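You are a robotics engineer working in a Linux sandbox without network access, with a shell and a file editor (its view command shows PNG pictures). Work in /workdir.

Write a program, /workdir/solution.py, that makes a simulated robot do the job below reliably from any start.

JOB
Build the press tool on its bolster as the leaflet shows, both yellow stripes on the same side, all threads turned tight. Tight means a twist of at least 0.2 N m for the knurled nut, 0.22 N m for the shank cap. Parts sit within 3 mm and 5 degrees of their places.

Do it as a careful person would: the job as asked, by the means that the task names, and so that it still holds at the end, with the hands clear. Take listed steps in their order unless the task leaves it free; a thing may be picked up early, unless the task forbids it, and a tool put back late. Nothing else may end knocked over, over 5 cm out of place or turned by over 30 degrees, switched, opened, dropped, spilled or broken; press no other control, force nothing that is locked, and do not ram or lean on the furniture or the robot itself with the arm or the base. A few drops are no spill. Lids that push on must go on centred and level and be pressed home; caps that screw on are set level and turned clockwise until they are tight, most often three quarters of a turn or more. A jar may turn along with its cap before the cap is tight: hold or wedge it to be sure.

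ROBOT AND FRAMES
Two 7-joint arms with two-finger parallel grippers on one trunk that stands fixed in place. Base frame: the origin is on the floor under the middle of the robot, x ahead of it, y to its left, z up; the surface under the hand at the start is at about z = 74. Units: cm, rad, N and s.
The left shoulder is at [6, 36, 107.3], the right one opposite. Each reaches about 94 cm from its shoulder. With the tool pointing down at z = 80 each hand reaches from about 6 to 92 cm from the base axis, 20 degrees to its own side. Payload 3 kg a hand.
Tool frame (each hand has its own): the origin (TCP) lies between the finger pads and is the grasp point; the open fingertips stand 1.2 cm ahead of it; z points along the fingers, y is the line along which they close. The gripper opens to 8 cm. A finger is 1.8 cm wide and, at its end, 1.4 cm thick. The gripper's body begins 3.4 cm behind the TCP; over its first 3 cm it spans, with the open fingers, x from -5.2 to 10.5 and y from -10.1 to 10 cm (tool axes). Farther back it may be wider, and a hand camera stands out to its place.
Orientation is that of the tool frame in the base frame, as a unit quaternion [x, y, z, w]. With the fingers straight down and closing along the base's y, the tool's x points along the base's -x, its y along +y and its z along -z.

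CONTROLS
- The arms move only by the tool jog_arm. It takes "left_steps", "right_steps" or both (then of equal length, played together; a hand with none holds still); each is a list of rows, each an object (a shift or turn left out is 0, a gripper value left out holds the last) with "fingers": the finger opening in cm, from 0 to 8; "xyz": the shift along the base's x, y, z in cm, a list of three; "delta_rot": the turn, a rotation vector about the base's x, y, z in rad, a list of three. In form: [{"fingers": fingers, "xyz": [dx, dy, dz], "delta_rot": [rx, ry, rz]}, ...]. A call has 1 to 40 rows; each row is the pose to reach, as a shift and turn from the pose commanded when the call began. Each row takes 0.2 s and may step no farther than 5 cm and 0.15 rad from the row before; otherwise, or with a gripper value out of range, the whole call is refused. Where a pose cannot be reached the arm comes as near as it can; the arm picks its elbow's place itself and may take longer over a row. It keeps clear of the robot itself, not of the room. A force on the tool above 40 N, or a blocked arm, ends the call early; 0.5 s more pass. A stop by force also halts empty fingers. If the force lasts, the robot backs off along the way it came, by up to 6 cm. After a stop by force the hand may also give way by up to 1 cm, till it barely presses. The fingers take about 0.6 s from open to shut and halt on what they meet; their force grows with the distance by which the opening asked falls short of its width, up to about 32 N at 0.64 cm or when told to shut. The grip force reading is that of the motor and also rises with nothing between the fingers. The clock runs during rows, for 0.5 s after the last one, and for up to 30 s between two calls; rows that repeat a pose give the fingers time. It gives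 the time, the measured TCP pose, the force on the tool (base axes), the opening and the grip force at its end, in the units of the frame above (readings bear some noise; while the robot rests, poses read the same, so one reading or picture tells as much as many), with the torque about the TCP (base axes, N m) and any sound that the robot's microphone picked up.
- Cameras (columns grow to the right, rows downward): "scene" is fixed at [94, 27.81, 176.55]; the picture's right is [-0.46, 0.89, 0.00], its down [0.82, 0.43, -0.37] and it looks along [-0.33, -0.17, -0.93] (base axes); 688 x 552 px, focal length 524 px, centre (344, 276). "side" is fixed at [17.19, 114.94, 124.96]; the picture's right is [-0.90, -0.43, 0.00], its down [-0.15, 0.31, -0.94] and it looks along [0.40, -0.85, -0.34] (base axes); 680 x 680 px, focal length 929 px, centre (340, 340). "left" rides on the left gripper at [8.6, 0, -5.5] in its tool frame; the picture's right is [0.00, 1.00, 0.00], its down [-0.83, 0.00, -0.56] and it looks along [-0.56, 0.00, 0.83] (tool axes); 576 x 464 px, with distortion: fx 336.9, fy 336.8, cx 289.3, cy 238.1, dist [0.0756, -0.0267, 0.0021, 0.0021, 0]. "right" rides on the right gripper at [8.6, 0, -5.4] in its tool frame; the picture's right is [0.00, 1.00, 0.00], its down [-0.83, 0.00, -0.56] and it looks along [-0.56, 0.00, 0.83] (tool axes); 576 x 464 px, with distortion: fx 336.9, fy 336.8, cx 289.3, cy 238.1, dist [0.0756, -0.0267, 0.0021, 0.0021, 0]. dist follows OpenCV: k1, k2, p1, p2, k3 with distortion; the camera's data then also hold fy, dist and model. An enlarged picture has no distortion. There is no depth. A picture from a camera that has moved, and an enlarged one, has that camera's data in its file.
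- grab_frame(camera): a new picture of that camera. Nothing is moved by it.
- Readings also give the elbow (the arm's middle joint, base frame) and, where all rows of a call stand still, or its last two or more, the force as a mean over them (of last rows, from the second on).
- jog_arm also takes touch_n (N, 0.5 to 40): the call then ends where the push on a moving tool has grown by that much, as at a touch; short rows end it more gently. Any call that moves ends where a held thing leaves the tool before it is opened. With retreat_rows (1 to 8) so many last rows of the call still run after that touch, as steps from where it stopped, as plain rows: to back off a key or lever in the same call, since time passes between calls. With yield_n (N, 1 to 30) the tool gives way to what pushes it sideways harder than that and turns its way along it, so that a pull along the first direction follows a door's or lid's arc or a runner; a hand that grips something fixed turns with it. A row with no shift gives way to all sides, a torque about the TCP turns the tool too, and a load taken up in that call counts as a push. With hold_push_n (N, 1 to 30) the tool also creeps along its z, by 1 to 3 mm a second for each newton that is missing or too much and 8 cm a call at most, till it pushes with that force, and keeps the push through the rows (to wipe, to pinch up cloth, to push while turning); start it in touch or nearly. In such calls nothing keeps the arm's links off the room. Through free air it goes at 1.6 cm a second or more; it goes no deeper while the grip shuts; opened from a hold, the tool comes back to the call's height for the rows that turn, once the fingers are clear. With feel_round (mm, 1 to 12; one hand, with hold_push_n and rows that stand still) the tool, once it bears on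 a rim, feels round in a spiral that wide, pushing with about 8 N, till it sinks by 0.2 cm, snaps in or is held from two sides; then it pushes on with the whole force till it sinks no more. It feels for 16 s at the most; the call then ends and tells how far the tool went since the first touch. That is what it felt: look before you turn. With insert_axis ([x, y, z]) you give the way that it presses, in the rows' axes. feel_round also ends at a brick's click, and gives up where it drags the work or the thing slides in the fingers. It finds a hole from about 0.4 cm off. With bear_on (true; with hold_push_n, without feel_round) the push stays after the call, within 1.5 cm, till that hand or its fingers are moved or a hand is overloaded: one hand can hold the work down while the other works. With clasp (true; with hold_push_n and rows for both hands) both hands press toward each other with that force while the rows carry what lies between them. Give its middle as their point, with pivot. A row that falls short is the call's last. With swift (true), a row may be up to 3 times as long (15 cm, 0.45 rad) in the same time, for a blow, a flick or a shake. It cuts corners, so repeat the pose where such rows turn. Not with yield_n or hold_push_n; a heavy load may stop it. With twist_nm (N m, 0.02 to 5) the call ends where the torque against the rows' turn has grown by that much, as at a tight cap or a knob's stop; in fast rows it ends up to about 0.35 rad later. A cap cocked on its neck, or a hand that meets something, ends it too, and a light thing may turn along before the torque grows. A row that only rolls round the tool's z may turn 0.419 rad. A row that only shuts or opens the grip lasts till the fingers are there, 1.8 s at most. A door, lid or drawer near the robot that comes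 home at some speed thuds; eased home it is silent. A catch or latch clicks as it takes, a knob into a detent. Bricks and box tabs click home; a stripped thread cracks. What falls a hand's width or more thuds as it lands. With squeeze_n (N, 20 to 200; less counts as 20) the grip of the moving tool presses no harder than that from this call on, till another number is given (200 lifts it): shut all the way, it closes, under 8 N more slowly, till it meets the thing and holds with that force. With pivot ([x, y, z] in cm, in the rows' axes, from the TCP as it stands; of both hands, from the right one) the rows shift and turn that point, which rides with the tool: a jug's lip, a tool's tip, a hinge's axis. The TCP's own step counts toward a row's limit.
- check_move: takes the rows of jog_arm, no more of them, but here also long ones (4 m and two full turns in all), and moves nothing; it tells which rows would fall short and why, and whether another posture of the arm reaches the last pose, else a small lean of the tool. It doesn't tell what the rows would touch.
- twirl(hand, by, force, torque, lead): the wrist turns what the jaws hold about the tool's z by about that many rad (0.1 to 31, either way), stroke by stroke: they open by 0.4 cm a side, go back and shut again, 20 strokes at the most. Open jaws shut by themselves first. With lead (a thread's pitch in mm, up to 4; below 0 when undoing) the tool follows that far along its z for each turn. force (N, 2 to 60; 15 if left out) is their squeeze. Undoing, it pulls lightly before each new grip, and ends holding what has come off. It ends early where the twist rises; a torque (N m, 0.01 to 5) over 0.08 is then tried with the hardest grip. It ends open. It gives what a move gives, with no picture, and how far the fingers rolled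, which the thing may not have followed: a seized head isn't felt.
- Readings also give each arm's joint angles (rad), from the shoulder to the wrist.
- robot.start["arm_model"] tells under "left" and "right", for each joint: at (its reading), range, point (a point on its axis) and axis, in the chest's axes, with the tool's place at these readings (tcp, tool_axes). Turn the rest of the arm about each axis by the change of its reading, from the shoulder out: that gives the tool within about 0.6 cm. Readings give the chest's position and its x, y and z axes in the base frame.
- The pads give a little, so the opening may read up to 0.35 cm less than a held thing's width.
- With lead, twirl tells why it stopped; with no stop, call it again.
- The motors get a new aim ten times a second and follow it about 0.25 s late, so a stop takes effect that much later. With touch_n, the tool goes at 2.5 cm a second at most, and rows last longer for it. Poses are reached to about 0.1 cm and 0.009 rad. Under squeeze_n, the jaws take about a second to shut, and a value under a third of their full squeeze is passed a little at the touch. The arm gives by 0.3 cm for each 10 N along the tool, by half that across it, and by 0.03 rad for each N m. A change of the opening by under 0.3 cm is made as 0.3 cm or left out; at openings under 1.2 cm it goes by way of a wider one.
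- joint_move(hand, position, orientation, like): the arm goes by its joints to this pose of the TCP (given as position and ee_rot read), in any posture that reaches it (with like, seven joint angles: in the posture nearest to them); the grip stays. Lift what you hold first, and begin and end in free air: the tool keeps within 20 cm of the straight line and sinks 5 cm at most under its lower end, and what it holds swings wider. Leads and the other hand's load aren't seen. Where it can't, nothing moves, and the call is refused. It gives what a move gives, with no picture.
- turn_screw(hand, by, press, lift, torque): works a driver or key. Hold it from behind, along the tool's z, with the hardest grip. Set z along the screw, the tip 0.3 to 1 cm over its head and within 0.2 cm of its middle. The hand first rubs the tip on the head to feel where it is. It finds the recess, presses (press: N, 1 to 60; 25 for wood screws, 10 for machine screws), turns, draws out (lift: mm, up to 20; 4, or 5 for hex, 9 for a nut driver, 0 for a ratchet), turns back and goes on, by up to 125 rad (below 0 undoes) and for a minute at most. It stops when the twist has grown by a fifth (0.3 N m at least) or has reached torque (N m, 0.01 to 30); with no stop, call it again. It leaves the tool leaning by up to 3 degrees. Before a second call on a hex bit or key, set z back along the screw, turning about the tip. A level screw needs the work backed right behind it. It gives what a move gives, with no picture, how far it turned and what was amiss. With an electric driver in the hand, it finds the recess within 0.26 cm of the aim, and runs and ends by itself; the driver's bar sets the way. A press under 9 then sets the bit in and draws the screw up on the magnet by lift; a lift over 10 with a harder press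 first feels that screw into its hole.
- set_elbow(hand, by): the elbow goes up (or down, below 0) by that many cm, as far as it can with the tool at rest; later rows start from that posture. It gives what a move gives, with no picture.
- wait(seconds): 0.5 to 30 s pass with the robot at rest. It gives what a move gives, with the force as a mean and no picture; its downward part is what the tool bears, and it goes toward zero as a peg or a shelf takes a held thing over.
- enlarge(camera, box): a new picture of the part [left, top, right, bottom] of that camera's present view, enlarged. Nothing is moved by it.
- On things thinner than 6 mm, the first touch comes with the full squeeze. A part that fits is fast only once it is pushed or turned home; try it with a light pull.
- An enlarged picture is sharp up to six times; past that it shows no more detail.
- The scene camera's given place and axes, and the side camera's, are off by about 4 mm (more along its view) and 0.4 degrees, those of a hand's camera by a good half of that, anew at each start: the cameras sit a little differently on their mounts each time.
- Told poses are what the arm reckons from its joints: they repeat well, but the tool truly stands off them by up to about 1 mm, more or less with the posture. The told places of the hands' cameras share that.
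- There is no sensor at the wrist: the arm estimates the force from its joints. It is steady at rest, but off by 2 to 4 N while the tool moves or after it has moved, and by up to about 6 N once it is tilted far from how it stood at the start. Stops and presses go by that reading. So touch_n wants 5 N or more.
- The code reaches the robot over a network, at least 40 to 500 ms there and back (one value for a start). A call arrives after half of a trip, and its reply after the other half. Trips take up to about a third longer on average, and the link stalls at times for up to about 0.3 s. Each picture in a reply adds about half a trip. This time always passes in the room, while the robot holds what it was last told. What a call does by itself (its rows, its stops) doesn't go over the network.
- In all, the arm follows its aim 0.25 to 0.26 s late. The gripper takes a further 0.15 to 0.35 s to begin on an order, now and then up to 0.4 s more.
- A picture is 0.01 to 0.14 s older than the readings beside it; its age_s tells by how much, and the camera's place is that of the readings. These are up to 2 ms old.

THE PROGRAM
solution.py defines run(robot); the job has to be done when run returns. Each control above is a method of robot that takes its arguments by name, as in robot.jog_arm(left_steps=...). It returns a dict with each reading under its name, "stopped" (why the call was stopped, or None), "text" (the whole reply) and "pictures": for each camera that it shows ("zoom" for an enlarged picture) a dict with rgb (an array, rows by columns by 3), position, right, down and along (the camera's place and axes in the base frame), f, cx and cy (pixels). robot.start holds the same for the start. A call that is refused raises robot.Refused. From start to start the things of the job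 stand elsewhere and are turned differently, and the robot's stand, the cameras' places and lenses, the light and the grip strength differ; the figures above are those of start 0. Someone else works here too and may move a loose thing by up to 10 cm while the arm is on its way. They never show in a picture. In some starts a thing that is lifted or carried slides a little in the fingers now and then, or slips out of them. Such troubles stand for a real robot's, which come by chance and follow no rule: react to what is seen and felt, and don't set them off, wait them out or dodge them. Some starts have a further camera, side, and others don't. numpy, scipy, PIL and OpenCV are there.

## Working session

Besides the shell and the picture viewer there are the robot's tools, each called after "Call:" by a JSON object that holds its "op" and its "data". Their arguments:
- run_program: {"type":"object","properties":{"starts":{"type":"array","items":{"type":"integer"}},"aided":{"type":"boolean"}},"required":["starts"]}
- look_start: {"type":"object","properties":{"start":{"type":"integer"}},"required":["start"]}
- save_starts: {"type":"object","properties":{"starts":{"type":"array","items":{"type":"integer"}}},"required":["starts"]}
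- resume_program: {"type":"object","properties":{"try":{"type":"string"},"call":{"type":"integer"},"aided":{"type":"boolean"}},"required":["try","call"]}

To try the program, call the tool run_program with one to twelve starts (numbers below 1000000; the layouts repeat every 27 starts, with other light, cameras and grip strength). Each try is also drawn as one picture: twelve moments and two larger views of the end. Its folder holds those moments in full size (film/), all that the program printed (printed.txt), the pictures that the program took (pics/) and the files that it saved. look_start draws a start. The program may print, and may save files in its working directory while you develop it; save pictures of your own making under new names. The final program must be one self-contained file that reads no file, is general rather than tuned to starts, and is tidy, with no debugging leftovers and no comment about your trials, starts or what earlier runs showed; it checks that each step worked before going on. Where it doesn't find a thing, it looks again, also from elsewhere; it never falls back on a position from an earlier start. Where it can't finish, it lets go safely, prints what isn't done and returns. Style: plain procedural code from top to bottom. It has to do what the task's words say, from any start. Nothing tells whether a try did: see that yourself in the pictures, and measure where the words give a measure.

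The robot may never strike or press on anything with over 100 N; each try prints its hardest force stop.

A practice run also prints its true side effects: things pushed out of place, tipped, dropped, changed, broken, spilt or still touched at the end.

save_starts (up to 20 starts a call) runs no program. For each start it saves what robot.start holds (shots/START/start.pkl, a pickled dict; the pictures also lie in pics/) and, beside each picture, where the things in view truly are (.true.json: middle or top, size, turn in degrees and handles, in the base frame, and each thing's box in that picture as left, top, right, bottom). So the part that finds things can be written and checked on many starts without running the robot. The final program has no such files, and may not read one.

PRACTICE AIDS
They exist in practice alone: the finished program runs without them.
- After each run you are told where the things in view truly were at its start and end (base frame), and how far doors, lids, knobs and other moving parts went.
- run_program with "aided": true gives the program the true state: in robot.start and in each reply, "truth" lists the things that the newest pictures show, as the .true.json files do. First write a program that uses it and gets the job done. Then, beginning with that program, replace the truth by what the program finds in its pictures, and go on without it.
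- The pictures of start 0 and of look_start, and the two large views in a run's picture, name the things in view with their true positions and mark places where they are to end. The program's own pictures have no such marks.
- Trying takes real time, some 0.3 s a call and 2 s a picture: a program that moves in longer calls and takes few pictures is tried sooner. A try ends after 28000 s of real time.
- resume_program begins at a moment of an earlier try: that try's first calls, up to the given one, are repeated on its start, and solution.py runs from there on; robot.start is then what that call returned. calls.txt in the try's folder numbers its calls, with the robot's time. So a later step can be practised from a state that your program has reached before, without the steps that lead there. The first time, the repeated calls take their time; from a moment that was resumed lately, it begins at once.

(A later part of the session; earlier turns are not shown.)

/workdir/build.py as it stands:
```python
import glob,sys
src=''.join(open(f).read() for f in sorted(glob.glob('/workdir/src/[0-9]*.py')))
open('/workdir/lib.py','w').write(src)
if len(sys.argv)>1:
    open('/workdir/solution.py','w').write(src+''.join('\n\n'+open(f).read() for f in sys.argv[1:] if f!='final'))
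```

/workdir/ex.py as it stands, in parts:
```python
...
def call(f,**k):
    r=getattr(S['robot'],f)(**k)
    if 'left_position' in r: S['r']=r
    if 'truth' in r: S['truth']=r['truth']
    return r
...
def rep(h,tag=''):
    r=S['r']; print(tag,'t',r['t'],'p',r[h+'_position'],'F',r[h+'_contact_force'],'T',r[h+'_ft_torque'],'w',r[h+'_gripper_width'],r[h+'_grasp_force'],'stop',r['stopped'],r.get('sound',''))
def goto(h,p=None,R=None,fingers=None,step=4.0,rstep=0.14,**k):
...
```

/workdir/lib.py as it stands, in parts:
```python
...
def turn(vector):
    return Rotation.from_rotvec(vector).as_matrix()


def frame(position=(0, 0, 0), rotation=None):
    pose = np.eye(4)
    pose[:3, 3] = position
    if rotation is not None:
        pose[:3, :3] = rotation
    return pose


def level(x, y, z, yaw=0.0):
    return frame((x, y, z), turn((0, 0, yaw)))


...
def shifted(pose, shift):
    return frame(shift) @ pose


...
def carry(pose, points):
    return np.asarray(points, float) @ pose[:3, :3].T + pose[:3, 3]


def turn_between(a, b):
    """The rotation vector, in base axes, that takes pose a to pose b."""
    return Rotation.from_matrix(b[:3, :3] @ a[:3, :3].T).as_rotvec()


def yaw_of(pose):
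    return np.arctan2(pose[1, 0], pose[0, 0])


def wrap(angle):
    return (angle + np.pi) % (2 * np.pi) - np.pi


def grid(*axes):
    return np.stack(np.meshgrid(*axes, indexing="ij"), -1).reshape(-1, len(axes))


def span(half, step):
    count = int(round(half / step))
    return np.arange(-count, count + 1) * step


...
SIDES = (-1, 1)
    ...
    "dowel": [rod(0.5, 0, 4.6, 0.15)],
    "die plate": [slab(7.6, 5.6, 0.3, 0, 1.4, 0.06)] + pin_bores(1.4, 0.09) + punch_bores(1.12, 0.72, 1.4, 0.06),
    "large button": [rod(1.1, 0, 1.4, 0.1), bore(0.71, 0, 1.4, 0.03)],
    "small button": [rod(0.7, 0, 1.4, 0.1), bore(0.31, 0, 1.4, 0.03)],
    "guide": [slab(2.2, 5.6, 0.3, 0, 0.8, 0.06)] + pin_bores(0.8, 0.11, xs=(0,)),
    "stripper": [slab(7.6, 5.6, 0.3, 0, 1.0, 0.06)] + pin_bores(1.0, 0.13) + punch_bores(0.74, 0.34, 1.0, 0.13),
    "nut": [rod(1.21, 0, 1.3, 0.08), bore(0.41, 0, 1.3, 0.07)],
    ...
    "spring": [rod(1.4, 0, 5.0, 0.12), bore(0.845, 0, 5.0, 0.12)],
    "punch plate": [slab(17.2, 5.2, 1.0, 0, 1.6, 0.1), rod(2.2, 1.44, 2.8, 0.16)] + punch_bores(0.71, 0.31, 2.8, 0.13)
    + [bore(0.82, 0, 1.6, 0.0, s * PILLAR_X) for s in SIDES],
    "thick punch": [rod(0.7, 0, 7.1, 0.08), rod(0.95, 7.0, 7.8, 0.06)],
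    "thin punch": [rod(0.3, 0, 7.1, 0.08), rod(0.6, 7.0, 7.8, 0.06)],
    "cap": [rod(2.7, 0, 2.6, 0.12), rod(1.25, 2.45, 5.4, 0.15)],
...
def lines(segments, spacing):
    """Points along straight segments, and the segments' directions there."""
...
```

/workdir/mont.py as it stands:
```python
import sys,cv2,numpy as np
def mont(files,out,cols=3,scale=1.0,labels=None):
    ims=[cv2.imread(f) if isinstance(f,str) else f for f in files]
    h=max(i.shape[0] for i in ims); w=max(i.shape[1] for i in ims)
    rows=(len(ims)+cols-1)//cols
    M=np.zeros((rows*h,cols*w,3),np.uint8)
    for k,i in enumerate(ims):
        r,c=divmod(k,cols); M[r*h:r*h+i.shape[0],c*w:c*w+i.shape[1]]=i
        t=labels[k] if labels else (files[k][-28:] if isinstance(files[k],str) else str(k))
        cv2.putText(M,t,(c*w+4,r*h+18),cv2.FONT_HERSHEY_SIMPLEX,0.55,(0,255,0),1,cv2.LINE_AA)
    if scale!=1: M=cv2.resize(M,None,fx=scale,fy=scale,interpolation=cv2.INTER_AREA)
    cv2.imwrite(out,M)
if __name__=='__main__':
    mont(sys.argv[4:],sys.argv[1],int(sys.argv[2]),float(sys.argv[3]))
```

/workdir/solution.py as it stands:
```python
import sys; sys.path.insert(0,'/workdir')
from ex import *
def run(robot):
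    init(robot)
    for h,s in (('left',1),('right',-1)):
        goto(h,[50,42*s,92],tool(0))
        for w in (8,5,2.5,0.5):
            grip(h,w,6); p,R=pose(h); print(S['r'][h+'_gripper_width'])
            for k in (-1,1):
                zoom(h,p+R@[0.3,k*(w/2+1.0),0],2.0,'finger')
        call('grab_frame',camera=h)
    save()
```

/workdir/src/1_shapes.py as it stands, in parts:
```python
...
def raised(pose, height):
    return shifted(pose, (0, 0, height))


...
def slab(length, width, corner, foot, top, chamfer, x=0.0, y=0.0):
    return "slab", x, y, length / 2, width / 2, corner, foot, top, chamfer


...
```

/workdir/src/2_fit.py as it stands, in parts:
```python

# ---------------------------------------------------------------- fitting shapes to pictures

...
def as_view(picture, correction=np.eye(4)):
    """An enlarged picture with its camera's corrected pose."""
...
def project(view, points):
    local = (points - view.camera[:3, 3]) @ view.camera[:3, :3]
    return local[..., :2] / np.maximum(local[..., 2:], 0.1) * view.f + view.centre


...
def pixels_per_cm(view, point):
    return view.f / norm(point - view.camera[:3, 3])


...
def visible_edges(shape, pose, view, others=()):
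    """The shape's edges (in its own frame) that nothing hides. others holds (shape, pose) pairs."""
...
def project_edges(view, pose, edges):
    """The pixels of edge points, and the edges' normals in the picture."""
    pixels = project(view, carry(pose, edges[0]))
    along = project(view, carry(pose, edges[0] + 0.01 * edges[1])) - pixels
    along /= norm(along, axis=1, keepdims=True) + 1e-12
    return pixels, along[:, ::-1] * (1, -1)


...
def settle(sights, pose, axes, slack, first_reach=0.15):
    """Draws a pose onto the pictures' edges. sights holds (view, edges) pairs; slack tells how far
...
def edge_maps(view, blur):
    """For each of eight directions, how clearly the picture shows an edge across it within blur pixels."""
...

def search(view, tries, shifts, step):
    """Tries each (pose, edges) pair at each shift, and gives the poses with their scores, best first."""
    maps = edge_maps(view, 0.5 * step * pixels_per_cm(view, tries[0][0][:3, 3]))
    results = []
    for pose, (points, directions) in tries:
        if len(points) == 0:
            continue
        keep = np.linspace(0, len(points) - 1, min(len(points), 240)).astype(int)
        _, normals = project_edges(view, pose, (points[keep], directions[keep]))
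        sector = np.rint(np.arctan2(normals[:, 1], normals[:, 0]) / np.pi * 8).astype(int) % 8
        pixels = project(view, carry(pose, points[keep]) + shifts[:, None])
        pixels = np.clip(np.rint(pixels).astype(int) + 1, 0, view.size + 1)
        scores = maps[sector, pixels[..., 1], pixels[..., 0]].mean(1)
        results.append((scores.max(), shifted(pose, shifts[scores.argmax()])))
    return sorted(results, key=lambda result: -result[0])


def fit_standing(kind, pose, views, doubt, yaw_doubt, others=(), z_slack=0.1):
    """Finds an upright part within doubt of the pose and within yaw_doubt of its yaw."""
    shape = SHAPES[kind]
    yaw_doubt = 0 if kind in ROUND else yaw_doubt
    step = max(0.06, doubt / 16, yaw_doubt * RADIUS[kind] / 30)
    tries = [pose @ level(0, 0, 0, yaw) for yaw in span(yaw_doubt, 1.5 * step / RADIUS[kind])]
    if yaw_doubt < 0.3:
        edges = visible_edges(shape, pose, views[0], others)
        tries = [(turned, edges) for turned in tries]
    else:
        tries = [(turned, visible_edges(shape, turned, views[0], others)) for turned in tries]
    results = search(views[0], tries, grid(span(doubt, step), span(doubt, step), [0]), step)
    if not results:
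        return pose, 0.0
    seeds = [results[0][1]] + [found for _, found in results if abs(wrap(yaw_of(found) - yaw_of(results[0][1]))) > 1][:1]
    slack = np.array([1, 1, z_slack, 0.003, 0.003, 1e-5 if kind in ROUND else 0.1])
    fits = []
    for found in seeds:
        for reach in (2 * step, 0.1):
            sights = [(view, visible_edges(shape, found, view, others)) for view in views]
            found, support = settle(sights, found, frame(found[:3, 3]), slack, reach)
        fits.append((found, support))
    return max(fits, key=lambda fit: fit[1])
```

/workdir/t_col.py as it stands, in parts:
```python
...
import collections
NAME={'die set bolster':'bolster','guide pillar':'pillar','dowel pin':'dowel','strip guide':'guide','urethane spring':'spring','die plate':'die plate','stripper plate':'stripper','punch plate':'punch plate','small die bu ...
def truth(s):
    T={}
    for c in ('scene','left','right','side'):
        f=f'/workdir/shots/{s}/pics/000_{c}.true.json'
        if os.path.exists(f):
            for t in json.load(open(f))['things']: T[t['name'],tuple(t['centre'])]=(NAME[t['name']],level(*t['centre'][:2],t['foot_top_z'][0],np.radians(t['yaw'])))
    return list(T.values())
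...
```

```bash
cd /workdir && python3 - <<'E'
s=open('src/2_fit.py').read()
old=s[s.index('def search(view, tries'):s.index('def fit_standing')]
new='''def score_shifts(view, maps, pose, edges, shifts):
    """How well the picture's edge maps bear out the edges, for each shift of the pose."""
    if len(edges[0]) == 0:
        return np.zeros(len(shifts))
    keep = np.linspace(0, len(edges[0]) - 1, min(len(edges[0]), 240)).astype(int)
    _, normals = project_edges(view, pose, (edges[0][keep], edges[1][keep]))
    sector = np.rint(np.arctan2(normals[:, 1], normals[:, 0]) / np.pi * 8).astype(int) % 8
    pixels = project(view, carry(pose, edges[0][keep]) + shifts[:, None])
    pixels = np.clip(np.rint(pixels).astype(int) + 1, 0, view.size + 1)
    return maps[sector, pixels[..., 1], pixels[..., 0]].mean(1)


def search(view, tries, shifts, step):
    """Tries each (pose, edges) pair at each shift, and gives the poses with their scores, best first."""
    maps = edge_maps(view, 0.5 * step * pixels_per_cm(view, tries[0][0][:3, 3]))
    results = []
    for pose, edges in tries:
        scores = score_shifts(view, maps, pose, edges, shifts)
        results.append((scores.max(), shifted(pose, shifts[scores.argmax()])))
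    return sorted(results, key=lambda result: -result[0])


'''
s=s.replace(old,new).replace('''    if not results:
        return pose, 0.0
''','')
open('src/2_fit.py','w').write(s)
E
cat > src/3_arm.py <<'E'


# ---------------------------------------------------------------- the arms

HANDS = ("left", "right")
SIDE_OF = {"left": 1, "right": -1}
POINT_DOWN = np.diag([-1.0, 1.0, -1.0])
ROLL_MIDDLE = 0.785

rig = SimpleNamespace(robot=None, readings=None, shoulder={}, mount={}, correction={}, lens={})


def order(control, **arguments):
    reply = getattr(rig.robot, control)(**arguments)
    if "left_position" in reply:
        rig.readings = reply
    return reply


def reading(hand, name):
    return np.array(rig.readings[f"{hand}_{name}"])


def tool_pose(hand):
    return frame(reading(hand, "position"), Rotation.from_quat(reading(hand, "ee_rot")).as_matrix())


def camera_pose(picture):
    axes = np.c_[picture["right"], picture["down"], picture["along"]]
    return frame(picture["position"], Rotation.from_matrix(axes).as_matrix())


def set_up(robot):
    rig.robot, rig.readings = robot, robot.start
    for hand in HANDS:
        rig.shoulder[hand] = np.add(robot.start["chest position"], robot.start["arm_model"][hand]["point"][0])
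        rig.lens[hand] = robot.start["pictures"][hand]
        rig.mount[hand] = inv(tool_pose(hand)) @ camera_pose(rig.lens[hand])
        rig.correction[hand] = np.eye(4)
    rig.lens["scene"] = robot.start["pictures"]["scene"]
    rig.correction["scene"] = np.eye(4)


def hand_pose(position, yaw, tilt=0.0):
    """A tool pose. The camera is on the side opposite to the yaw; tilt swings the fingers away from it."""
    return frame(position, turn((0, 0, yaw)) @ turn((0, -tilt, 0)) @ POINT_DOWN)


def bearing(hand, position):
    """The direction in which a place lies from the hand's shoulder."""
    return np.arctan2(position[1] - rig.shoulder[hand][1], position[0] - rig.shoulder[hand][0])


def lean_and_yaw(hand, pose):
    """Splits the tool's orientation into a lean and a yaw, counted the way the wrist can roll."""
    axis = np.cross((0, 0, -1), pose[:3, 2])
    lean = axis / (norm(axis) + 1e-12) * np.arctan2(norm(axis), -pose[2, 2])
    middle = bearing(hand, pose[:3, 3]) - SIDE_OF[hand] * ROLL_MIDDLE
    return lean, middle + wrap(yaw_of(turn(-lean) @ pose[:3, :3] @ POINT_DOWN) - middle)


def path_between(hand, start, goal, stride):
    (lean_a, yaw_a), (lean_b, yaw_b) = lean_and_yaw(hand, start), lean_and_yaw(hand, goal)
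    swing = np.hypot(norm(lean_b - lean_a), yaw_b - yaw_a)
    count = int(max(1, np.ceil(norm(goal[:3, 3] - start[:3, 3]) / stride), np.ceil(swing / 0.13)))
    return [frame(start[:3, 3] + share * (goal[:3, 3] - start[:3, 3]),
                  turn(lean_a + share * (lean_b - lean_a)) @ turn((0, 0, yaw_a + share * (yaw_b - yaw_a))) @ POINT_DOWN)
            for share in np.arange(1, count + 1) / count]


def move(hand, *goals, stride=4.0, fingers=None, **options):
    """Takes the tool through the goals in straight lines. Gives why it was stopped, or None."""
    path = [tool_pose(hand)]
    for goal in goals:
        path += path_between(hand, path[-1], goal, stride)
    start = path.pop(0)
    while path:
        rows = []
        while path and len(rows) < 40 and norm(turn_between(start, path[0])) < 2.9:
            pose = path.pop(0)
            rows.append({"xyz": (pose[:3, 3] - start[:3, 3]).tolist(), "delta_rot": turn_between(start, pose).tolist()})
        if fingers is not None:
            rows[0]["fingers"] = float(fingers)
        stopped = order("jog_arm", **{f"{hand}_steps": rows}, **options)["stopped"]
        if stopped:
            return stopped
        start = tool_pose(hand)
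    return None


def miss(hand, goal):
    """How far the tool is from the goal; a rad counts as 10 cm."""
    pose = tool_pose(hand)
    return max(norm(goal[:3, 3] - pose[:3, 3]), 10 * norm(turn_between(pose, goal)))


def trim(hand, goal, within=0.03):
    for _ in range(3):
        if miss(hand, goal) > within:
            move(hand, goal)


def set_fingers(hand, opening, **options):
    order("jog_arm", **{f"{hand}_steps": [{"fingers": float(opening)}]}, **options)
E
cat > src/4_look.py <<'E'


# ---------------------------------------------------------------- looking

FINGER_EDGES = np.array([
    [[0.889, 0.940, -0.500], [0.882, 0.943, 0.850]], [[0.887, 1.435, -0.499], [0.886, 1.422, 0.851]],
    [[0.758, 0.101, 1.054], [0.773, 1.251, 1.068]], [[-0.866, 0.080, -0.544], [-0.873, 0.680, -0.557]],
    [[0.750, 0.800, -0.594], [-0.750, 0.798, -0.597]], [[-0.895, 0.849, -0.692], [-0.990, 1.388, -1.606]],
    [[0.920, 1.606, -0.691], [0.985, 2.282, -1.810]]])


def look(camera, point, radius):
    """An enlarged view of what lies within the radius of the point."""
    lens = rig.lens[camera]
    pose = camera_pose(lens) if camera == "scene" else tool_pose(camera) @ rig.mount[camera]
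    local = carry(inv(pose @ rig.correction[camera]), point)
    size = np.array(lens["rgb"].shape[1::-1])
    matrix = np.array([[lens["f"], 0, lens["cx"]], [0, lens.get("fy", lens["f"]), lens["cy"]], [0, 0, 1]])
    middle = cv2.projectPoints(local[None], np.zeros(3), np.zeros(3), matrix, lens.get("dist", np.zeros(5)))[0].ravel()
    half = size * np.clip(lens["f"] * radius / max(local[2], 1) / size[1], 1 / 12, 1 / 2)
    middle = np.clip(middle, half, size - half)
    picture = order("enlarge", camera=camera, box=np.rint(np.r_[middle - half, middle + half]).astype(int).tolist())
    view = as_view(picture["pictures"]["zoom"], rig.correction[camera])
    if camera != "scene":
        view.tool = view.camera @ inv(rig.mount[camera] @ rig.correction[camera])
    return view


def calibrate(hand):
    """Finds how the hand's camera truly sits, from where it sees the fingers."""
    sights = []
    for opening in (2.5, 8.0):
        set_fingers(hand, opening)
        order("wait", seconds=0.5)
        half = reading(hand, "gripper_width") / 2
        for side in SIDES:
            view = look(hand, carry(tool_pose(hand), (0.3, side * (half + 1), 0)), 2.2)
            sights.append((view, lines((FINGER_EDGES + (0, half, 0)) * (1, side, 1), 0.08)))
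    tool = view.tool
    shifts = grid(span(0.96, 0.08), span(0.8, 0.08), span(0.96, 0.08)) @ tool[:3, :3].T
    scores = sum(score_shifts(view, edge_maps(view, 6), tool, edges, shifts) for view, edges in sights)
    fingers = shifted(tool, shifts[scores.argmax()])
    for reach in (0.08, 0.04):
        fingers, support = settle(sights, fingers, fingers @ inv(tool) @ view.camera, [1, 1, 1, 0.004, 0.004, 0.004], reach)
    rig.correction[hand] = inv(rig.mount[hand]) @ inv(fingers) @ view.camera
    return support
E
cat > src/2_fit.py.tmp <<'E'
E
rm src/2_fit.py.tmp
cat > dev.py <<'E'
"""dev helpers (not part of the final program)"""
from lib import *
import lib,pickle,os
np.set_printoptions(precision=3,suppress=True,linewidth=200)
NAME={'die set bolster':'bolster','guide pillar':'pillar','dowel pin':'dowel','strip guide':'guide','urethane spring':'spring','die plate':'die plate','stripper plate':'stripper','punch plate':'punch plate','small die button':'small button','large die button':'large button','thin punch':'thin punch','thick punch':'thick punch'}
def parse(things): return [(NAME.get(t['name'],t['name']),level(*t['centre'][:2],t['foot_top_z'][0],np.radians(t['yaw']))) for t in things]
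def rep(h,tag=''):
    r=rig.readings; print(tag,'t',r['t'],'p',r[h+'_position'],'F',r[h+'_contact_force'],'T',r[h+'_ft_torque'],'w',r[h+'_gripper_width'],r[h+'_grasp_force'],'stop',r['stopped'],'|',' '.join(l for l in r['text'].split('\n') if not l.startswith(('left','right','chest','t:'))))
def p6(T): return np.r_[T[:3,3],np.degrees(Rotation.from_matrix(T[:3,:3]).as_rotvec())].round(3)
def draw(view,items,name=None):
    im=view.rgb[:,:,::-1].copy()
    for shape,T in items:
        P=visible_edges(shape,T,view,[o for o in items if o[1] is not T])[0]
        if len(P):
            for u in project(view,carry(T,P)): 
                if np.abs(u).max()<3000: cv2.circle(im,tuple(int(v) for v in u*16),16,(0,0,255),-1,cv2.LINE_AA,4)
    if name: cv2.imwrite(name,im)
    return im
E
python3 build.py; python3 -c "import dev"; ls runs | tail -3; cat runq.sh
```

```text
007_start27
008_start1
008_start27
```

```bash
cd /workdir && cat > e1.py <<'E'
from dev import *
def lookpose(P,yaw,d=14):
    T=hand_pose((0,0,0),yaw); 
    return shifted(T,np.array(P)-carry(T,np.array([8.6,0,-5.4])+d*np.array([-.5,0,.866])))
def hop(h,goal,z=100,**k):
    a=tool_pose(h); up=raised(a,max(0,z-a[2,3])); ov=raised(goal,max(0,z-goal[2,3]))
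    s=move(h,up,ov,goal,**k)
    if s: rep(h,'hop stopped')
def locate(h,kind,T,yaws,d=14,tag='',others=(),doubt=.6):
    V=[]
    for y in yaws:
        P=carry(T,(0,0,HEIGHT[kind]*.5)); g=lookpose(P,y,d); g=raised(g,max(0,89-g[2,3]))
        hop(h,g,z=0); V.append(look(h,P,max(RADIUS[kind],HEIGHT[kind]*.5)*1.1+.5))
    F,q=fit_standing(kind,T,V,doubt,.05,others,z_slack=.3); print('locate',kind,p6(F),'d',p6(F)-p6(T),'q %.2f'%q)
    for i,v in enumerate(V): draw(v,[(SHAPES[kind],F)],f'loc_{tag}{i}.png')
    return F
def descend(h,goal,touch=8,tag=''):
    s=move(h,goal,stride=.5,touch_n=touch); rep(h,'descend '+tag); print('   short by',tool_pose(h)[:3,3]-goal[:3,3]); return s
def inhand(h,kind,G,tag=''):
    T=tool_pose(h); v=look(h,carry(T@G,(0,0,HEIGHT[kind]*.5)),max(RADIUS[kind],HEIGHT[kind]*.5)*1.1+.3)
    w=reading(h,'gripper_width')/2
    fing=[([slab(1.8,1.45,.01,-4,1.15,0,0,s*(w+.72))],v.tool) for s in SIDES]
    P=v.tool@G; F,q=settle([(v,visible_edges(SHAPES[kind],P,v,fing))],P,v.tool,[.2,.02,.2,.01,.05,.01],.12)
    draw(v,[(SHAPES[kind],F)],f'inh_{tag}.png'); G2=inv(v.tool)@F; print('inhand',kind,p6(G2@inv(G)),'q %.2f'%q); return G2
def pick(h,kind,T,yaw,z,width,tag='',lift=100,**k):
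    g=hand_pose(carry(T,(0,0,z)),yaw)
    hop(h,raised(g,3),fingers=min(8,width+1.4)); trim(h,raised(g,3)); descend(h,g,tag='pick'); trim(h,g)
    set_fingers(h,0,**k); rep(h,'gripped'); G=inv(tool_pose(h))@T
    move(h,raised(g,3),stride=.7); rep(h,'lifted'); move(h,raised(g,lift-g[2,3]))
    return G
E
cat > solution.py <<'E'
import sys; sys.path.insert(0,'/workdir')
from e1 import *
import time
def run(robot):
    set_up(robot); W=parse(robot.start['truth']); h='left'
    get=lambda k,i=0:[T for n,T in W if n==k][i]
    move('right',hand_pose((35,-62,100),-.7))
    t=time.time(); print('cal',calibrate(h),p6(rig.correction[h]),time.time()-t)
    B=locate(h,'bolster',get('bolster'),(-.5,-2.0,1.0),d=20,tag='b')
    st=dict(B=B,cor=rig.correction,W=W); pickle.dump(st,open('/workdir/st.pkl','wb'))
    for i in (1,0):
        D=get('dowel',i); ry=yaw_of(D); print('rack yaw',ry)
        D=locate(h,'dowel',D,(0,.5),tag='d%d'%i,others=[(SHAPES['rack'],raised(D,-.8))])
        yaw=np.pi/2+wrap(2*(ry-np.pi/2))/2
        G=pick(h,'dowel',D,yaw+(0 if i==0 else -.35),3.9,1.0)
        G2=inhand(h,'dowel',G,'d%d'%i)
        seat=B@level((-PIN_X,PIN_X)[i],DOWEL_Y,.8)
        g=hand_pose(carry(seat,(0,0,3.9)),0)
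        hop(h,raised(g,2.2)); trim(h,raised(g,2.2)); rep(h,'above')
        descend(h,raised(g,-.6),tag='insert'); order('wait',seconds=.5); rep(h,'wait')
        inhand(h,'dowel',G,'e%d'%i)
        set_fingers(h,2.4); move(h,raised(g,8))
        locate(h,'dowel',seat,(0,),tag='s%d'%i,others=[(SHAPES['bolster'],B)])
E
```

```text
(no output)
```

Call:
{"op": "run_program", "data": {"starts": [5], "aided": true}}

```text
start 5: the program ran to its end; ended at 95 s after 70 calls; force stops 3, the hardest at 48 N; side effects: none; picture: runs/009_start5/film.png
truly, at the start (base frame, cm): die set bolster middle [68.8, 6.5, 77.5], turned -89.0 degrees; guide pillar middle [79.1, 38.8, 80.5], turned -88.0 degrees; dowel pin middle [79.5, 30.0, 77.1], turned -88.0 degrees; strip guide middle [58.3, 20.9, 74.4], turned 89.0 degrees; urethane spring middle [57.2, -29.8, 76.5], turned 68.0 degrees; guide pillar middle [79.3, 34.3, 80.5], turned -88.0 degrees; dowel pin middle [79.6, 26.4, 77.1], turned -88.0 degrees; strip guide middle [67.1, 50.6, 74.4], turned 121.0 degrees; urethane spring middle [70.6, -8.2, 76.5], turned -172.0 degrees; die plate middle [54.0, 34.1, 74.7], turned 107.0 degrees; stripper plate middle [52.6, -9.2, 74.5], turned -141.0 degrees; punch plate middle [80.0, -15.0, 75.4], turned -85.0 degrees; small die button middle [72.0, 35.7, 74.7], turned -137.0 degrees; thin punch middle [79.8, 22.8, 78.7], turned -88.0 degrees; large die button middle [72.1, 43.5, 74.7], turned 94.0 degrees; thick punch middle [79.9, 18.8, 78.7], turned -88.0 degrees
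truly, at the end (base frame, cm): die set bolster middle [68.8, 6.5, 77.5], turned -89.0 degrees; guide pillar middle [79.1, 38.8, 80.5], turned -88.0 degrees; dowel pin middle [79.5, 30.0, 77.1], turned -88.0 degrees; strip guide middle [58.3, 20.9, 74.4], turned 89.0 degrees; urethane spring middle [57.2, -29.8, 76.5], turned 68.0 degrees; guide pillar middle [79.3, 34.3, 80.5], turned -87.0 degrees; dowel pin middle [67.3, 3.8, 78.4], turned -160.0 degrees; strip guide middle [67.1, 50.6, 74.4], turned 121.0 degrees; urethane spring middle [70.6, -8.2, 76.5], turned -172.0 degrees; die plate middle [54.0, 34.1, 74.7], turned 107.0 degrees; stripper plate middle [52.6, -9.2, 74.5], turned -141.0 degrees; punch plate middle [80.0, -15.0, 75.4], turned -85.0 degrees; small die button middle [72.0, 35.7, 74.7], turned -137.0 degrees; thin punch middle [79.8, 22.8, 78.7], turned -88.0 degrees; large die button middle [72.1, 43.5, 74.7], turned 94.0 degrees; thick punch middle [79.9, 18.8, 78.7], turned -88.0 degrees
89 32.1 stop None | 
inhand dowel [ 0.037  0.028  0.026  0.172  0.249 -0.005] q 0.79
above t 51.6 p [67.32, 3.78, 80.88] F [-1.7, 0.5, 0.3] T [0.08, -0.26, -0.03] w 0.89 32.1 stop None | 
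descend insert t 53.1 p [67.34, 3.75, 80.19] F [-1.2, -0.3, 2.3] T [0.13, -0.22, 0.02] w 0.89 31.8 stop stopped in row 4 (left hand): the force on the tool changed by as much as was asked; the commanded pose now lies on the row's line, as far along as the tool got | stopped in row 4 (left hand): the force on the tool changed by as much as was asked; the commanded pose now lies on the row's line, as far along as the tool got
   short by [ 0.039 -0.008  2.071]
wait t 54.3 p [67.35, 3.75, 80.19] F [-1.0, 0.0, 2.2] T [0.1, -0.2, 0.02] w 0.89 32.4 stop None | 
inhand dowel [ 0.09   0.023 -0.005 -0.303  0.683 -0.001] q 0.72
locate dowel [ 67.303   3.742  76.221  -0.083  -0.002 -88.568] d [ 0.    -0.015  1.402 -0.096  0.033  0.   ] q 0.61
rack yaw -1.53588974175501
locate dowel [ 79.525  29.996  74.817   0.1    -0.038 -88.   ] d [ 0.025 -0.004  0.017  0.1   -0.038  0.   ] q 0.73
descend pick t 71.9 p [79.62, 30.0, 81.64] F [0.1, -0.8, 2.0] T [0.19, -0.14, 0.05] w 2.41 0.1 stop stopped in row 3 (left hand): the force on the tool changed by as much as was asked; the commanded pose now lies on the row's line, as far along as the tool got | stopped in row 3 (left hand): the force on the tool changed by as much as was asked; the commanded pose now lies on the row's line, as far along as the tool got
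   short by [0.101 0.007 2.923]
gripped t 76.6 p [80.44, 29.97, 81.66] F [-1.0, 0.0, 7.3] T [0.29, 0.01, 0.07] w 0.0 24.8 stop None | stops so far: 3, the hardest at 48 N
lifted t 77.7 p [79.56, 29.94, 81.7] F [0.9, 0.6, 7.1] T [0.41, 0.11, 0.03] w 0.0 24.6 stop None | stops so far: 3, the hardest at 48 N
inhand dowel [ 0.002 -0.001 -0.026  0.048  0.321 -0.001] q 0.04
above t 87.0 p [67.16, 9.17, 80.97] F [0.1, 1.3, -0.4] T [0.01, -0.06, 0.03] w 0.0 24.4 stop None | stops so far: 3, the hardest at 48 N
descend insert t 88.9 p [67.16, 9.21, 78.09] F [0.1, 0.4, 3.1] T [0.07, -0.12, 0.16] w 0.0 25.2 stop None | stops so far: 3, the hardest at 48 N
   short by [-0.006  0.054 -0.027]
wait t 90.0 p [67.16, 9.19, 78.05] F [0.3, 0.3, 2.5] T [0.08, -0.11, 0.17] w 0.0 24.5 stop None | stops so far: 3, the hardest at 48 N
inhand dowel [-0.059 -0.008  0.116  0.268 -0.213  0.011] q 0.04
locate dowel [ 67.04    9.158  74.906   0.015  -0.042 -88.568] d [-0.128  0.003  0.089  0.002 -0.007  0.   ] q 0.14
```

```bash
cd /workdir && head -12 runs/009_start5/printed.txt; cd runs/009_start5; python3 ../../mont.py ../../v/a.png 3 0.8 loc_b0.png loc_d10.png inh_d1.png inh_e1.png loc_s10.png loc_d00.png
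```

```text
cal 0.9274300619381973 [-0.136  0.112  0.149  0.077  0.102 -0.134] 5.355150938034058
locate bolster [ 68.836   6.496  74.019   0.013  -0.035 -88.568] d [ 0.036 -0.004  0.019  0.013 -0.035  0.432] q 0.72
rack yaw -1.53588974175501
locate dowel [ 79.64   26.394  74.853   0.077  -0.052 -88.   ] d [ 0.04  -0.006  0.053  0.077 -0.052  0.   ] q 0.76
descend pick t 37.5 p [79.64, 26.38, 78.73] F [-0.5, 0.0, 2.1] T [0.15, -0.1, 0.18] w 2.41 0.0 stop None | 
   short by [ 0.005 -0.012 -0.023]
gripped t 41.5 p [79.6, 26.39, 78.78] F [0.5, 0.4, -0.4] T [0.16, 0.02, 0.01] w 0.89 31.5 stop None | 
lifted t 43.1 p [79.62, 26.4, 81.68] F [1.0, 0.6, -0.1] T [0.04, 0.06, -0.13] w 0.89 32.1 stop None | 
inhand dowel [ 0.037  0.028  0.026  0.172  0.249 -0.005] q 0.79
above t 51.6 p [67.32, 3.78, 80.88] F [-1.7, 0.5, 0.3] T [0.08, -0.26, -0.03] w 0.89 32.1 stop None | 
descend insert t 53.1 p [67.34, 3.75, 80.19] F [-1.2, -0.3, 2.3] T [0.13, -0.22, 0.02] w 0.89 31.8 stop stopped in row 4 (left hand): the force on the tool changed by as much as was asked; the commanded pose now lies on the row's line, as far along as the tool got | stopped in row 4 (left hand): the force on the tool changed by as much as was asked; the commanded pose now lies on the row's line, as far along as the tool got
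   short by [ 0.039 -0.008  2.071]
```

View /workdir/v/a.png

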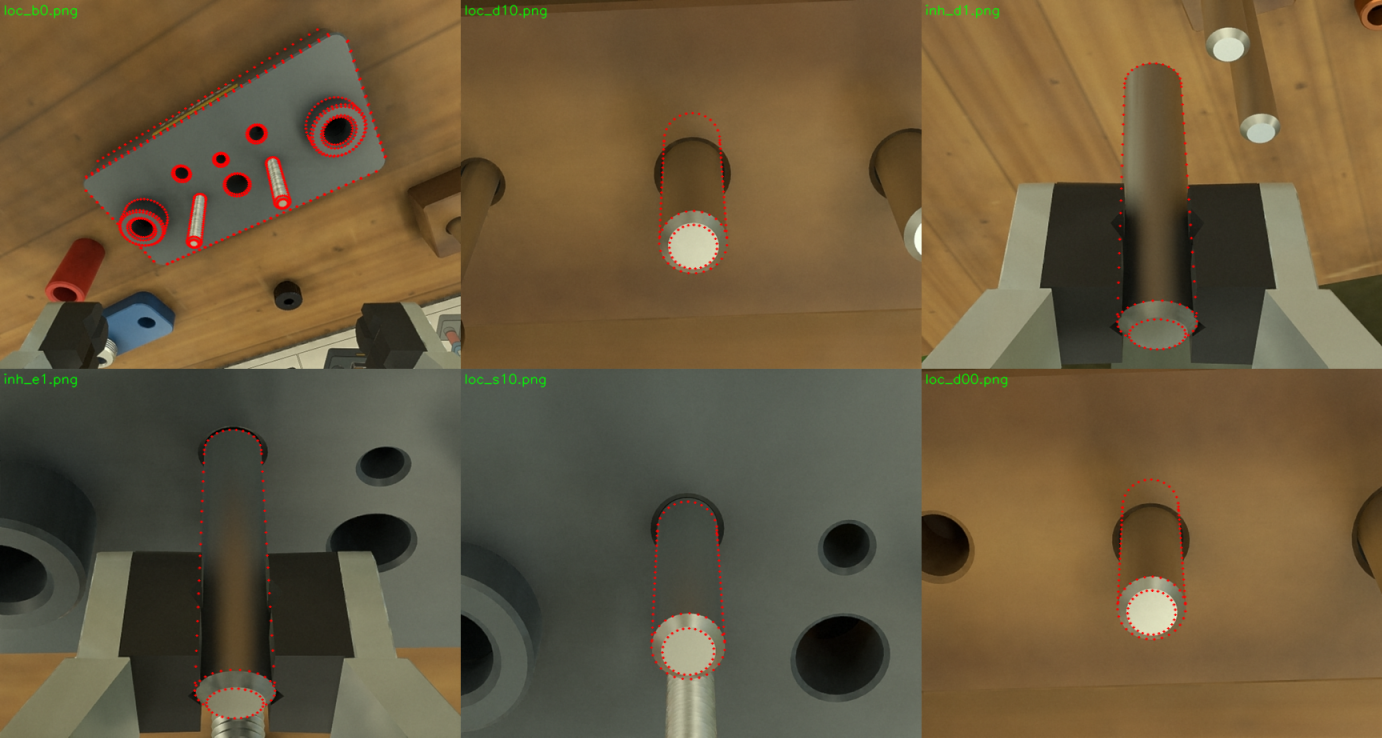

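```bash
cd /workdir/runs/009_start5; ls film; sed -n 40,60p calls.txt | cut -c1-220
```

```text
00_0s.png
01_6s.png
02_22s.png
03_29s.png
04_35s.png
05_49s.png
06_54s.png
07_68s.png
08_73s.png
09_79s.png
10_90s.png
11_95s.png
40 55.8 s jog_arm
41 56.9 s jog_arm
42 58.2 s jog_arm
43 58.4 s enlarge
44 61.4 s jog_arm
45 61.5 s enlarge
46 63.5 s jog_arm
47 63.7 s enlarge
48 68.0 s jog_arm
49 68.8 s jog_arm
50 69.7 s jog_arm
51 70.6 s jog_arm
52 71.9 s jog_arm
53 73.1 s jog_arm
54 74.2 s jog_arm
55 75.3 s jog_arm
56 76.6 s jog_arm
57 77.7 s jog_arm
58 79.4 s jog_arm
59 79.6 s enlarge
60 84.2 s jog_arm
```

View /workdir/runs/009_start5/film.png

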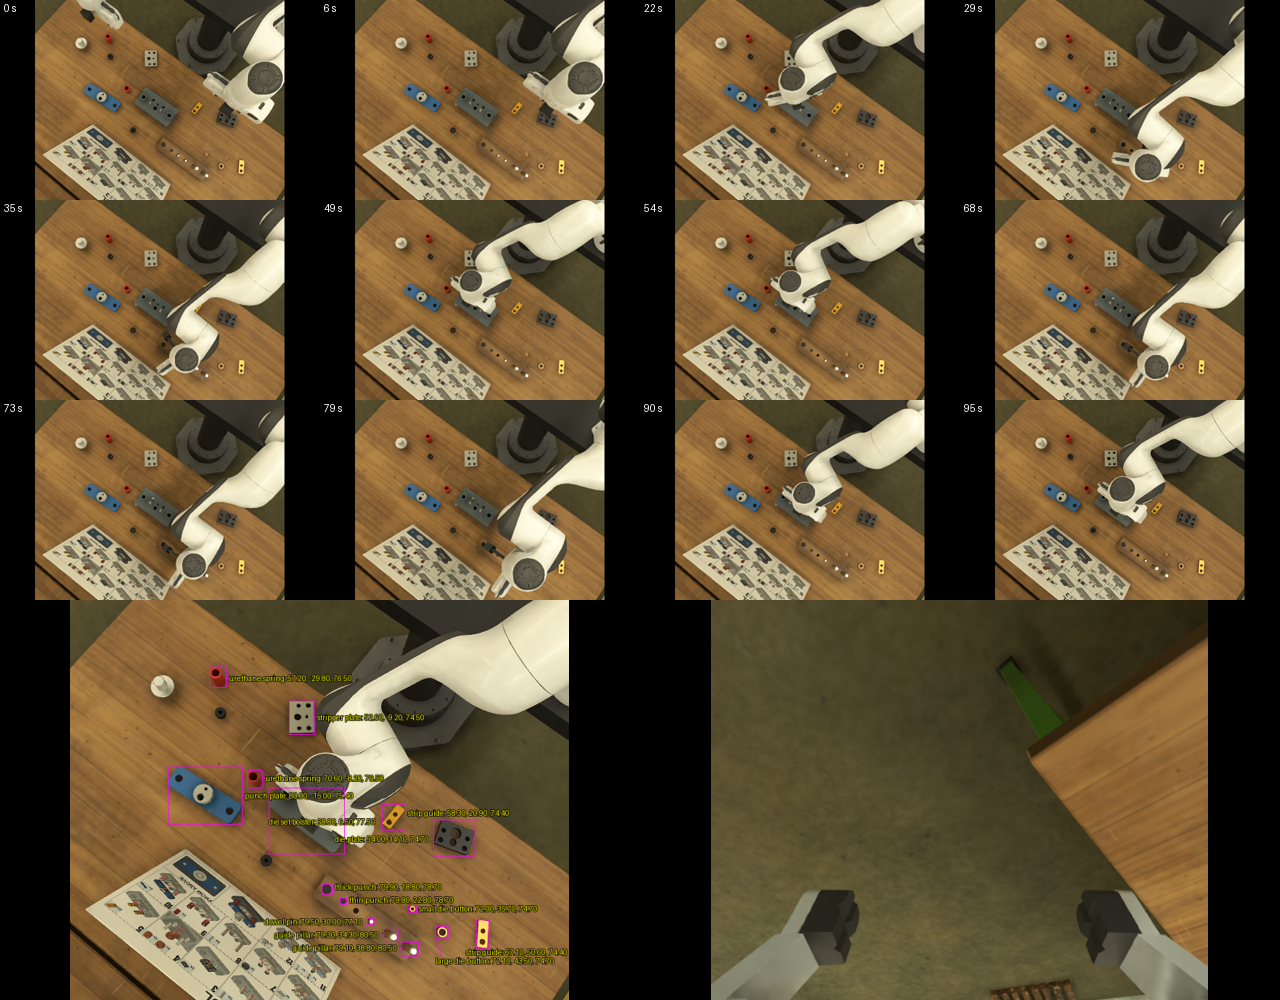

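```bash
cd /workdir && cat > solution.py <<'E'
import sys; sys.path.insert(0,'/workdir')
from e1 import *
def run(robot):
    set_up(robot); h='left'
    P=np.array([79.12,38.8,86.2])
    set_fingers(h,1.5)
    def probe(x,y,yaw):
        T=hand_pose((0,0,0),yaw); T=shifted(T,P-carry(T,(x,y,-2.6)))
        hop(h,T,z=0); s=move(h,raised(T,-7.5),stride=.4,touch_n=6)
        c=carry(inv(tool_pose(h)),P); print(x,y,'z %.2f'%c[2],bool(s),reading(h,'contact_force')); move(h,T)
    # -x side toward -y(base): tool x = +y base -> yaw=-pi/2
    move(h,hand_pose((79,45,98),-np.pi/2))
    for x,y in [(-2.5,0),(-3.2,0),(-4,0),(-4.7,0),(-5.4,0),(-6,0),(-6.7,0),(-4,2),(-4,4),(-4,6),(-4,8),(-4,-3),(-4,-6),(-2.5,5),(-2.5,9),(-2.5,-9),(-3.2,9),(-5.4,3),(-5.4,-3),(-1,10.5),(-1,11.2)]: probe(x,y,-np.pi/2)
    move(h,raised(tool_pose(h),12)); move(h,hand_pose((79,45,98),np.pi/2))
    for x,y in [(2.5,0),(3.2,0),(4,0),(5,0),(6,0),(7,0),(8,0),(9.5,0),(10.8,0),(11.5,0),(9,2),(9,3),(9,4),(9,5.5),(9,-3),(9,-5),(4,3),(4,6),(5.4,3),(3.2,9)]: probe(x,y,np.pi/2)
E
```

```text
(no output)
```

Call:
{"op": "run_program", "data": {"starts": [5], "aided": true}}

```text
start 5: the program ran to its end; ended at 268 s after 128 calls; force stops 0; side effects: none; picture: runs/010_start5/film.png
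truly, at the start (base frame, cm): die set bolster middle [68.8, 6.5, 77.5], turned -89.0 degrees; guide pillar middle [79.1, 38.8, 80.5], turned -88.0 degrees; dowel pin middle [79.5, 30.0, 77.1], turned -88.0 degrees; strip guide middle [58.3, 20.9, 74.4], turned 89.0 degrees; urethane spring middle [57.2, -29.8, 76.5], turned 68.0 degrees; guide pillar middle [79.3, 34.3, 80.5], turned -88.0 degrees; dowel pin middle [79.6, 26.4, 77.1], turned -88.0 degrees; strip guide middle [67.1, 50.6, 74.4], turned 121.0 degrees; urethane spring middle [70.6, -8.2, 76.5], turned -172.0 degrees; die plate middle [54.0, 34.1, 74.7], turned 107.0 degrees; stripper plate middle [52.6, -9.2, 74.5], turned -141.0 degrees; punch plate middle [80.0, -15.0, 75.4], turned -85.0 degrees; small die button middle [72.0, 35.7, 74.7], turned -137.0 degrees; thin punch middle [79.8, 22.8, 78.7], turned -88.0 degrees; large die button middle [72.1, 43.5, 74.7], turned 94.0 degrees; thick punch middle [79.9, 18.8, 78.7], turned -88.0 degrees
truly, at the end (base frame, cm): die set bolster middle [68.8, 6.5, 77.5], turned -89.0 degrees; guide pillar middle [79.0, 38.2, 80.5], turned -82.0 degrees; dowel pin middle [79.5, 29.9, 77.1], turned -88.0 degrees; strip guide middle [58.3, 20.9, 74.4], turned 89.0 degrees; urethane spring middle [57.2, -29.8, 76.5], turned 68.0 degrees; guide pillar middle [79.3, 34.2, 80.5], turned -87.0 degrees; dowel pin middle [79.6, 26.3, 77.1], turned -88.0 degrees; strip guide middle [67.1, 50.6, 74.4], turned 121.0 degrees; urethane spring middle [70.6, -8.2, 76.5], turned -172.0 degrees; die plate middle [54.0, 34.1, 74.7], turned 107.0 degrees; stripper plate middle [52.6, -9.2, 74.5], turned -141.0 degrees; punch plate middle [80.0, -15.0, 75.4], turned -85.0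 degrees; small die button middle [66.2, 39.9, 74.7], turned -136.0 degrees; thin punch middle [79.8, 22.7, 78.7], turned -88.0 degrees; large die button middle [72.2, 43.5, 74.7], turned 94.0 degrees; thick punch middle [79.9, 18.7, 78.7], turned -88.0 degrees
-2.5 0 z -4.52 True [-1.1  0.1  1.4]
-3.2 0 z -4.52 True [-0.1 -0.6  0.8]
-4 0 z -4.51 True [0.  0.3 1.6]
-4.7 0 z -4.50 True [0.  1.  1.8]
-5.4 0 z -4.51 True [1.1 2.2 1.5]
-6 0 z -10.15 False [-0.1 -0.6  3.4]
-6.7 0 z -10.05 False [-0.2 -0.1  1.3]
-4 2 z -4.52 True [0.6 0.3 1.1]
-4 4 z -9.57 True [-1.9  1.1  2.5]
-4 6 z -9.54 True [-0.4  0.8  1.4]
-4 8 z -9.54 True [0.  0.4 2.9]
-4 -3 z -10.15 False [-0.8 -0.8  2.7]
-4 -6 z -10.01 False [-1.1 -0.1  1.8]
-2.5 5 z -8.38 True [0.1 0.7 0.6]
-2.5 9 z -10.05 False [-1.3  0.8  1.8]
-2.5 -9 z -3.71 False [-0.5  1.2  1.1]
-3.2 9 z -9.63 True [-0.4  0.8  2.1]
-5.4 3 z -10.02 False [ 0.9 -0.9  2.4]
-5.4 -3 z -10.01 False [ 0.3 -0.1  3.2]
-1 10.5 z -9.55 True [-0.1  0.5  1.7]
-1 11.2 z -9.59 True [-0.6  0.3  0.5]
2.5 0 z -7.13 True [ 0.3 -0.2  0.4]
3.2 0 z -5.81 True [0.3 1.3 1.6]
4 0 z -5.26 True [-0.6  0.   0.7]
5 0 z -4.94 True [-0.3 -0.4  0.2]
6 0 z -7.00 True [-0.7  1.3  1. ]
7 0 z -7.10 True [-0.2  1.7  0.9]
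8 0 z -5.64 True [-1.3 -0.3  1.2]
9.5 0 z -4.93 True [1.  1.8 1.6]
10.8 0 z -9.54 True [-0.3  0.5 -0.2]
11.5 0 z -10.19 False [-0.2  1.2  1.9]
9 2 z -10.02 False [ 1.  -0.6  1.5]
9 3 z -10.09 False [-0.3  1.2  3. ]
9 4 z -10.12 False [0.4 0.6 1.4]
9 5.5 z -10.15 False [1.  0.2 1.1]
9 -3 z -10.12 False [-0.3  1.3  2.7]
9 -5 z -10.15 False [-0.1  1.4  1.6]
4 3 z -10.15 False [-1.3  0.9  1.9]
4 6 z -10.14 False [0.4 1.  2.1]
5.4 3 z -10.04 False [0.2 0.  1.6]
3.2 9 z -3.38 False [0.3 0.3 0.7]
```

```bash
cd /workdir
cat > solution.py <<'E'
import sys; sys.path.insert(0,'/workdir')
from e1 import *
import time
def push(h,n,dz=.1):
    for i in range(n):
        r=order('jog_arm',**{h+'_steps':[{'xyz':[0,0,-dz]}]*3}); print('   z',r[h+'_position'],'F',r[h+'_mean force'],r['stopped'],' '.join(l for l in r['text'].split('\n') if not l.startswith(('left','right','chest','t:'))))
        if r['stopped'] or r[h+'_mean force'][2]>33: break
def run(robot):
    set_up(robot); W=parse(robot.start['truth']); h='left'
    get=lambda k,i=0:[T for n,T in W if n==k][i]
    st=pickle.load(open('/workdir/st.pkl','rb')); B=st['B']; rig.correction.update(st['cor'])
    move('right',hand_pose((35,-62,100),-.7))
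    D=level(79.64,26.394,74.82,-1.536)
    G=pick(h,'dowel',D,np.pi/2-.35,3.9,1.0)
    seat=B@level(PIN_X,DOWEL_Y,.8)
    g=hand_pose(carry(seat,(0,0,3.9)),0)
    hop(h,raised(g,2.2)); trim(h,raised(g,2.2)); rep(h,'above')
    descend(h,raised(g,-.6),tag='insert'); push(h,25,.15)
    inhand(h,'dowel',G,'e')
    set_fingers(h,2.4); move(h,raised(g,8))
    locate(h,'dowel',seat,(0,),tag='s',others=[(SHAPES['bolster'],B)])
    D=locate(h,'pillar',get('pillar',0),(0,.7),d=20,tag='p',others=[(SHAPES['rack'],raised(get('pillar',0),-.8))])
    G=pick(h,'pillar',D,0,10,1.6,lift=105)
    G2=inhand(h,'pillar',G,'p')
    seat=B@level(-PILLAR_X,0,.8)
    g=hand_pose(carry(seat,(0,0,10)),0)
    hop(h,raised(g,3.6),z=105); trim(h,raised(g,3.6)); rep(h,'above')
    descend(h,raised(g,-.6),tag='insert'); push(h,25,.2)
    inhand(h,'pillar',G,'e2')
    set_fingers(h,3); move(h,raised(g,8))
    locate(h,'pillar',seat,(0,.7),d=20,tag='s2',others=[(SHAPES['bolster'],B)])
E
```

```text
(no output)
```

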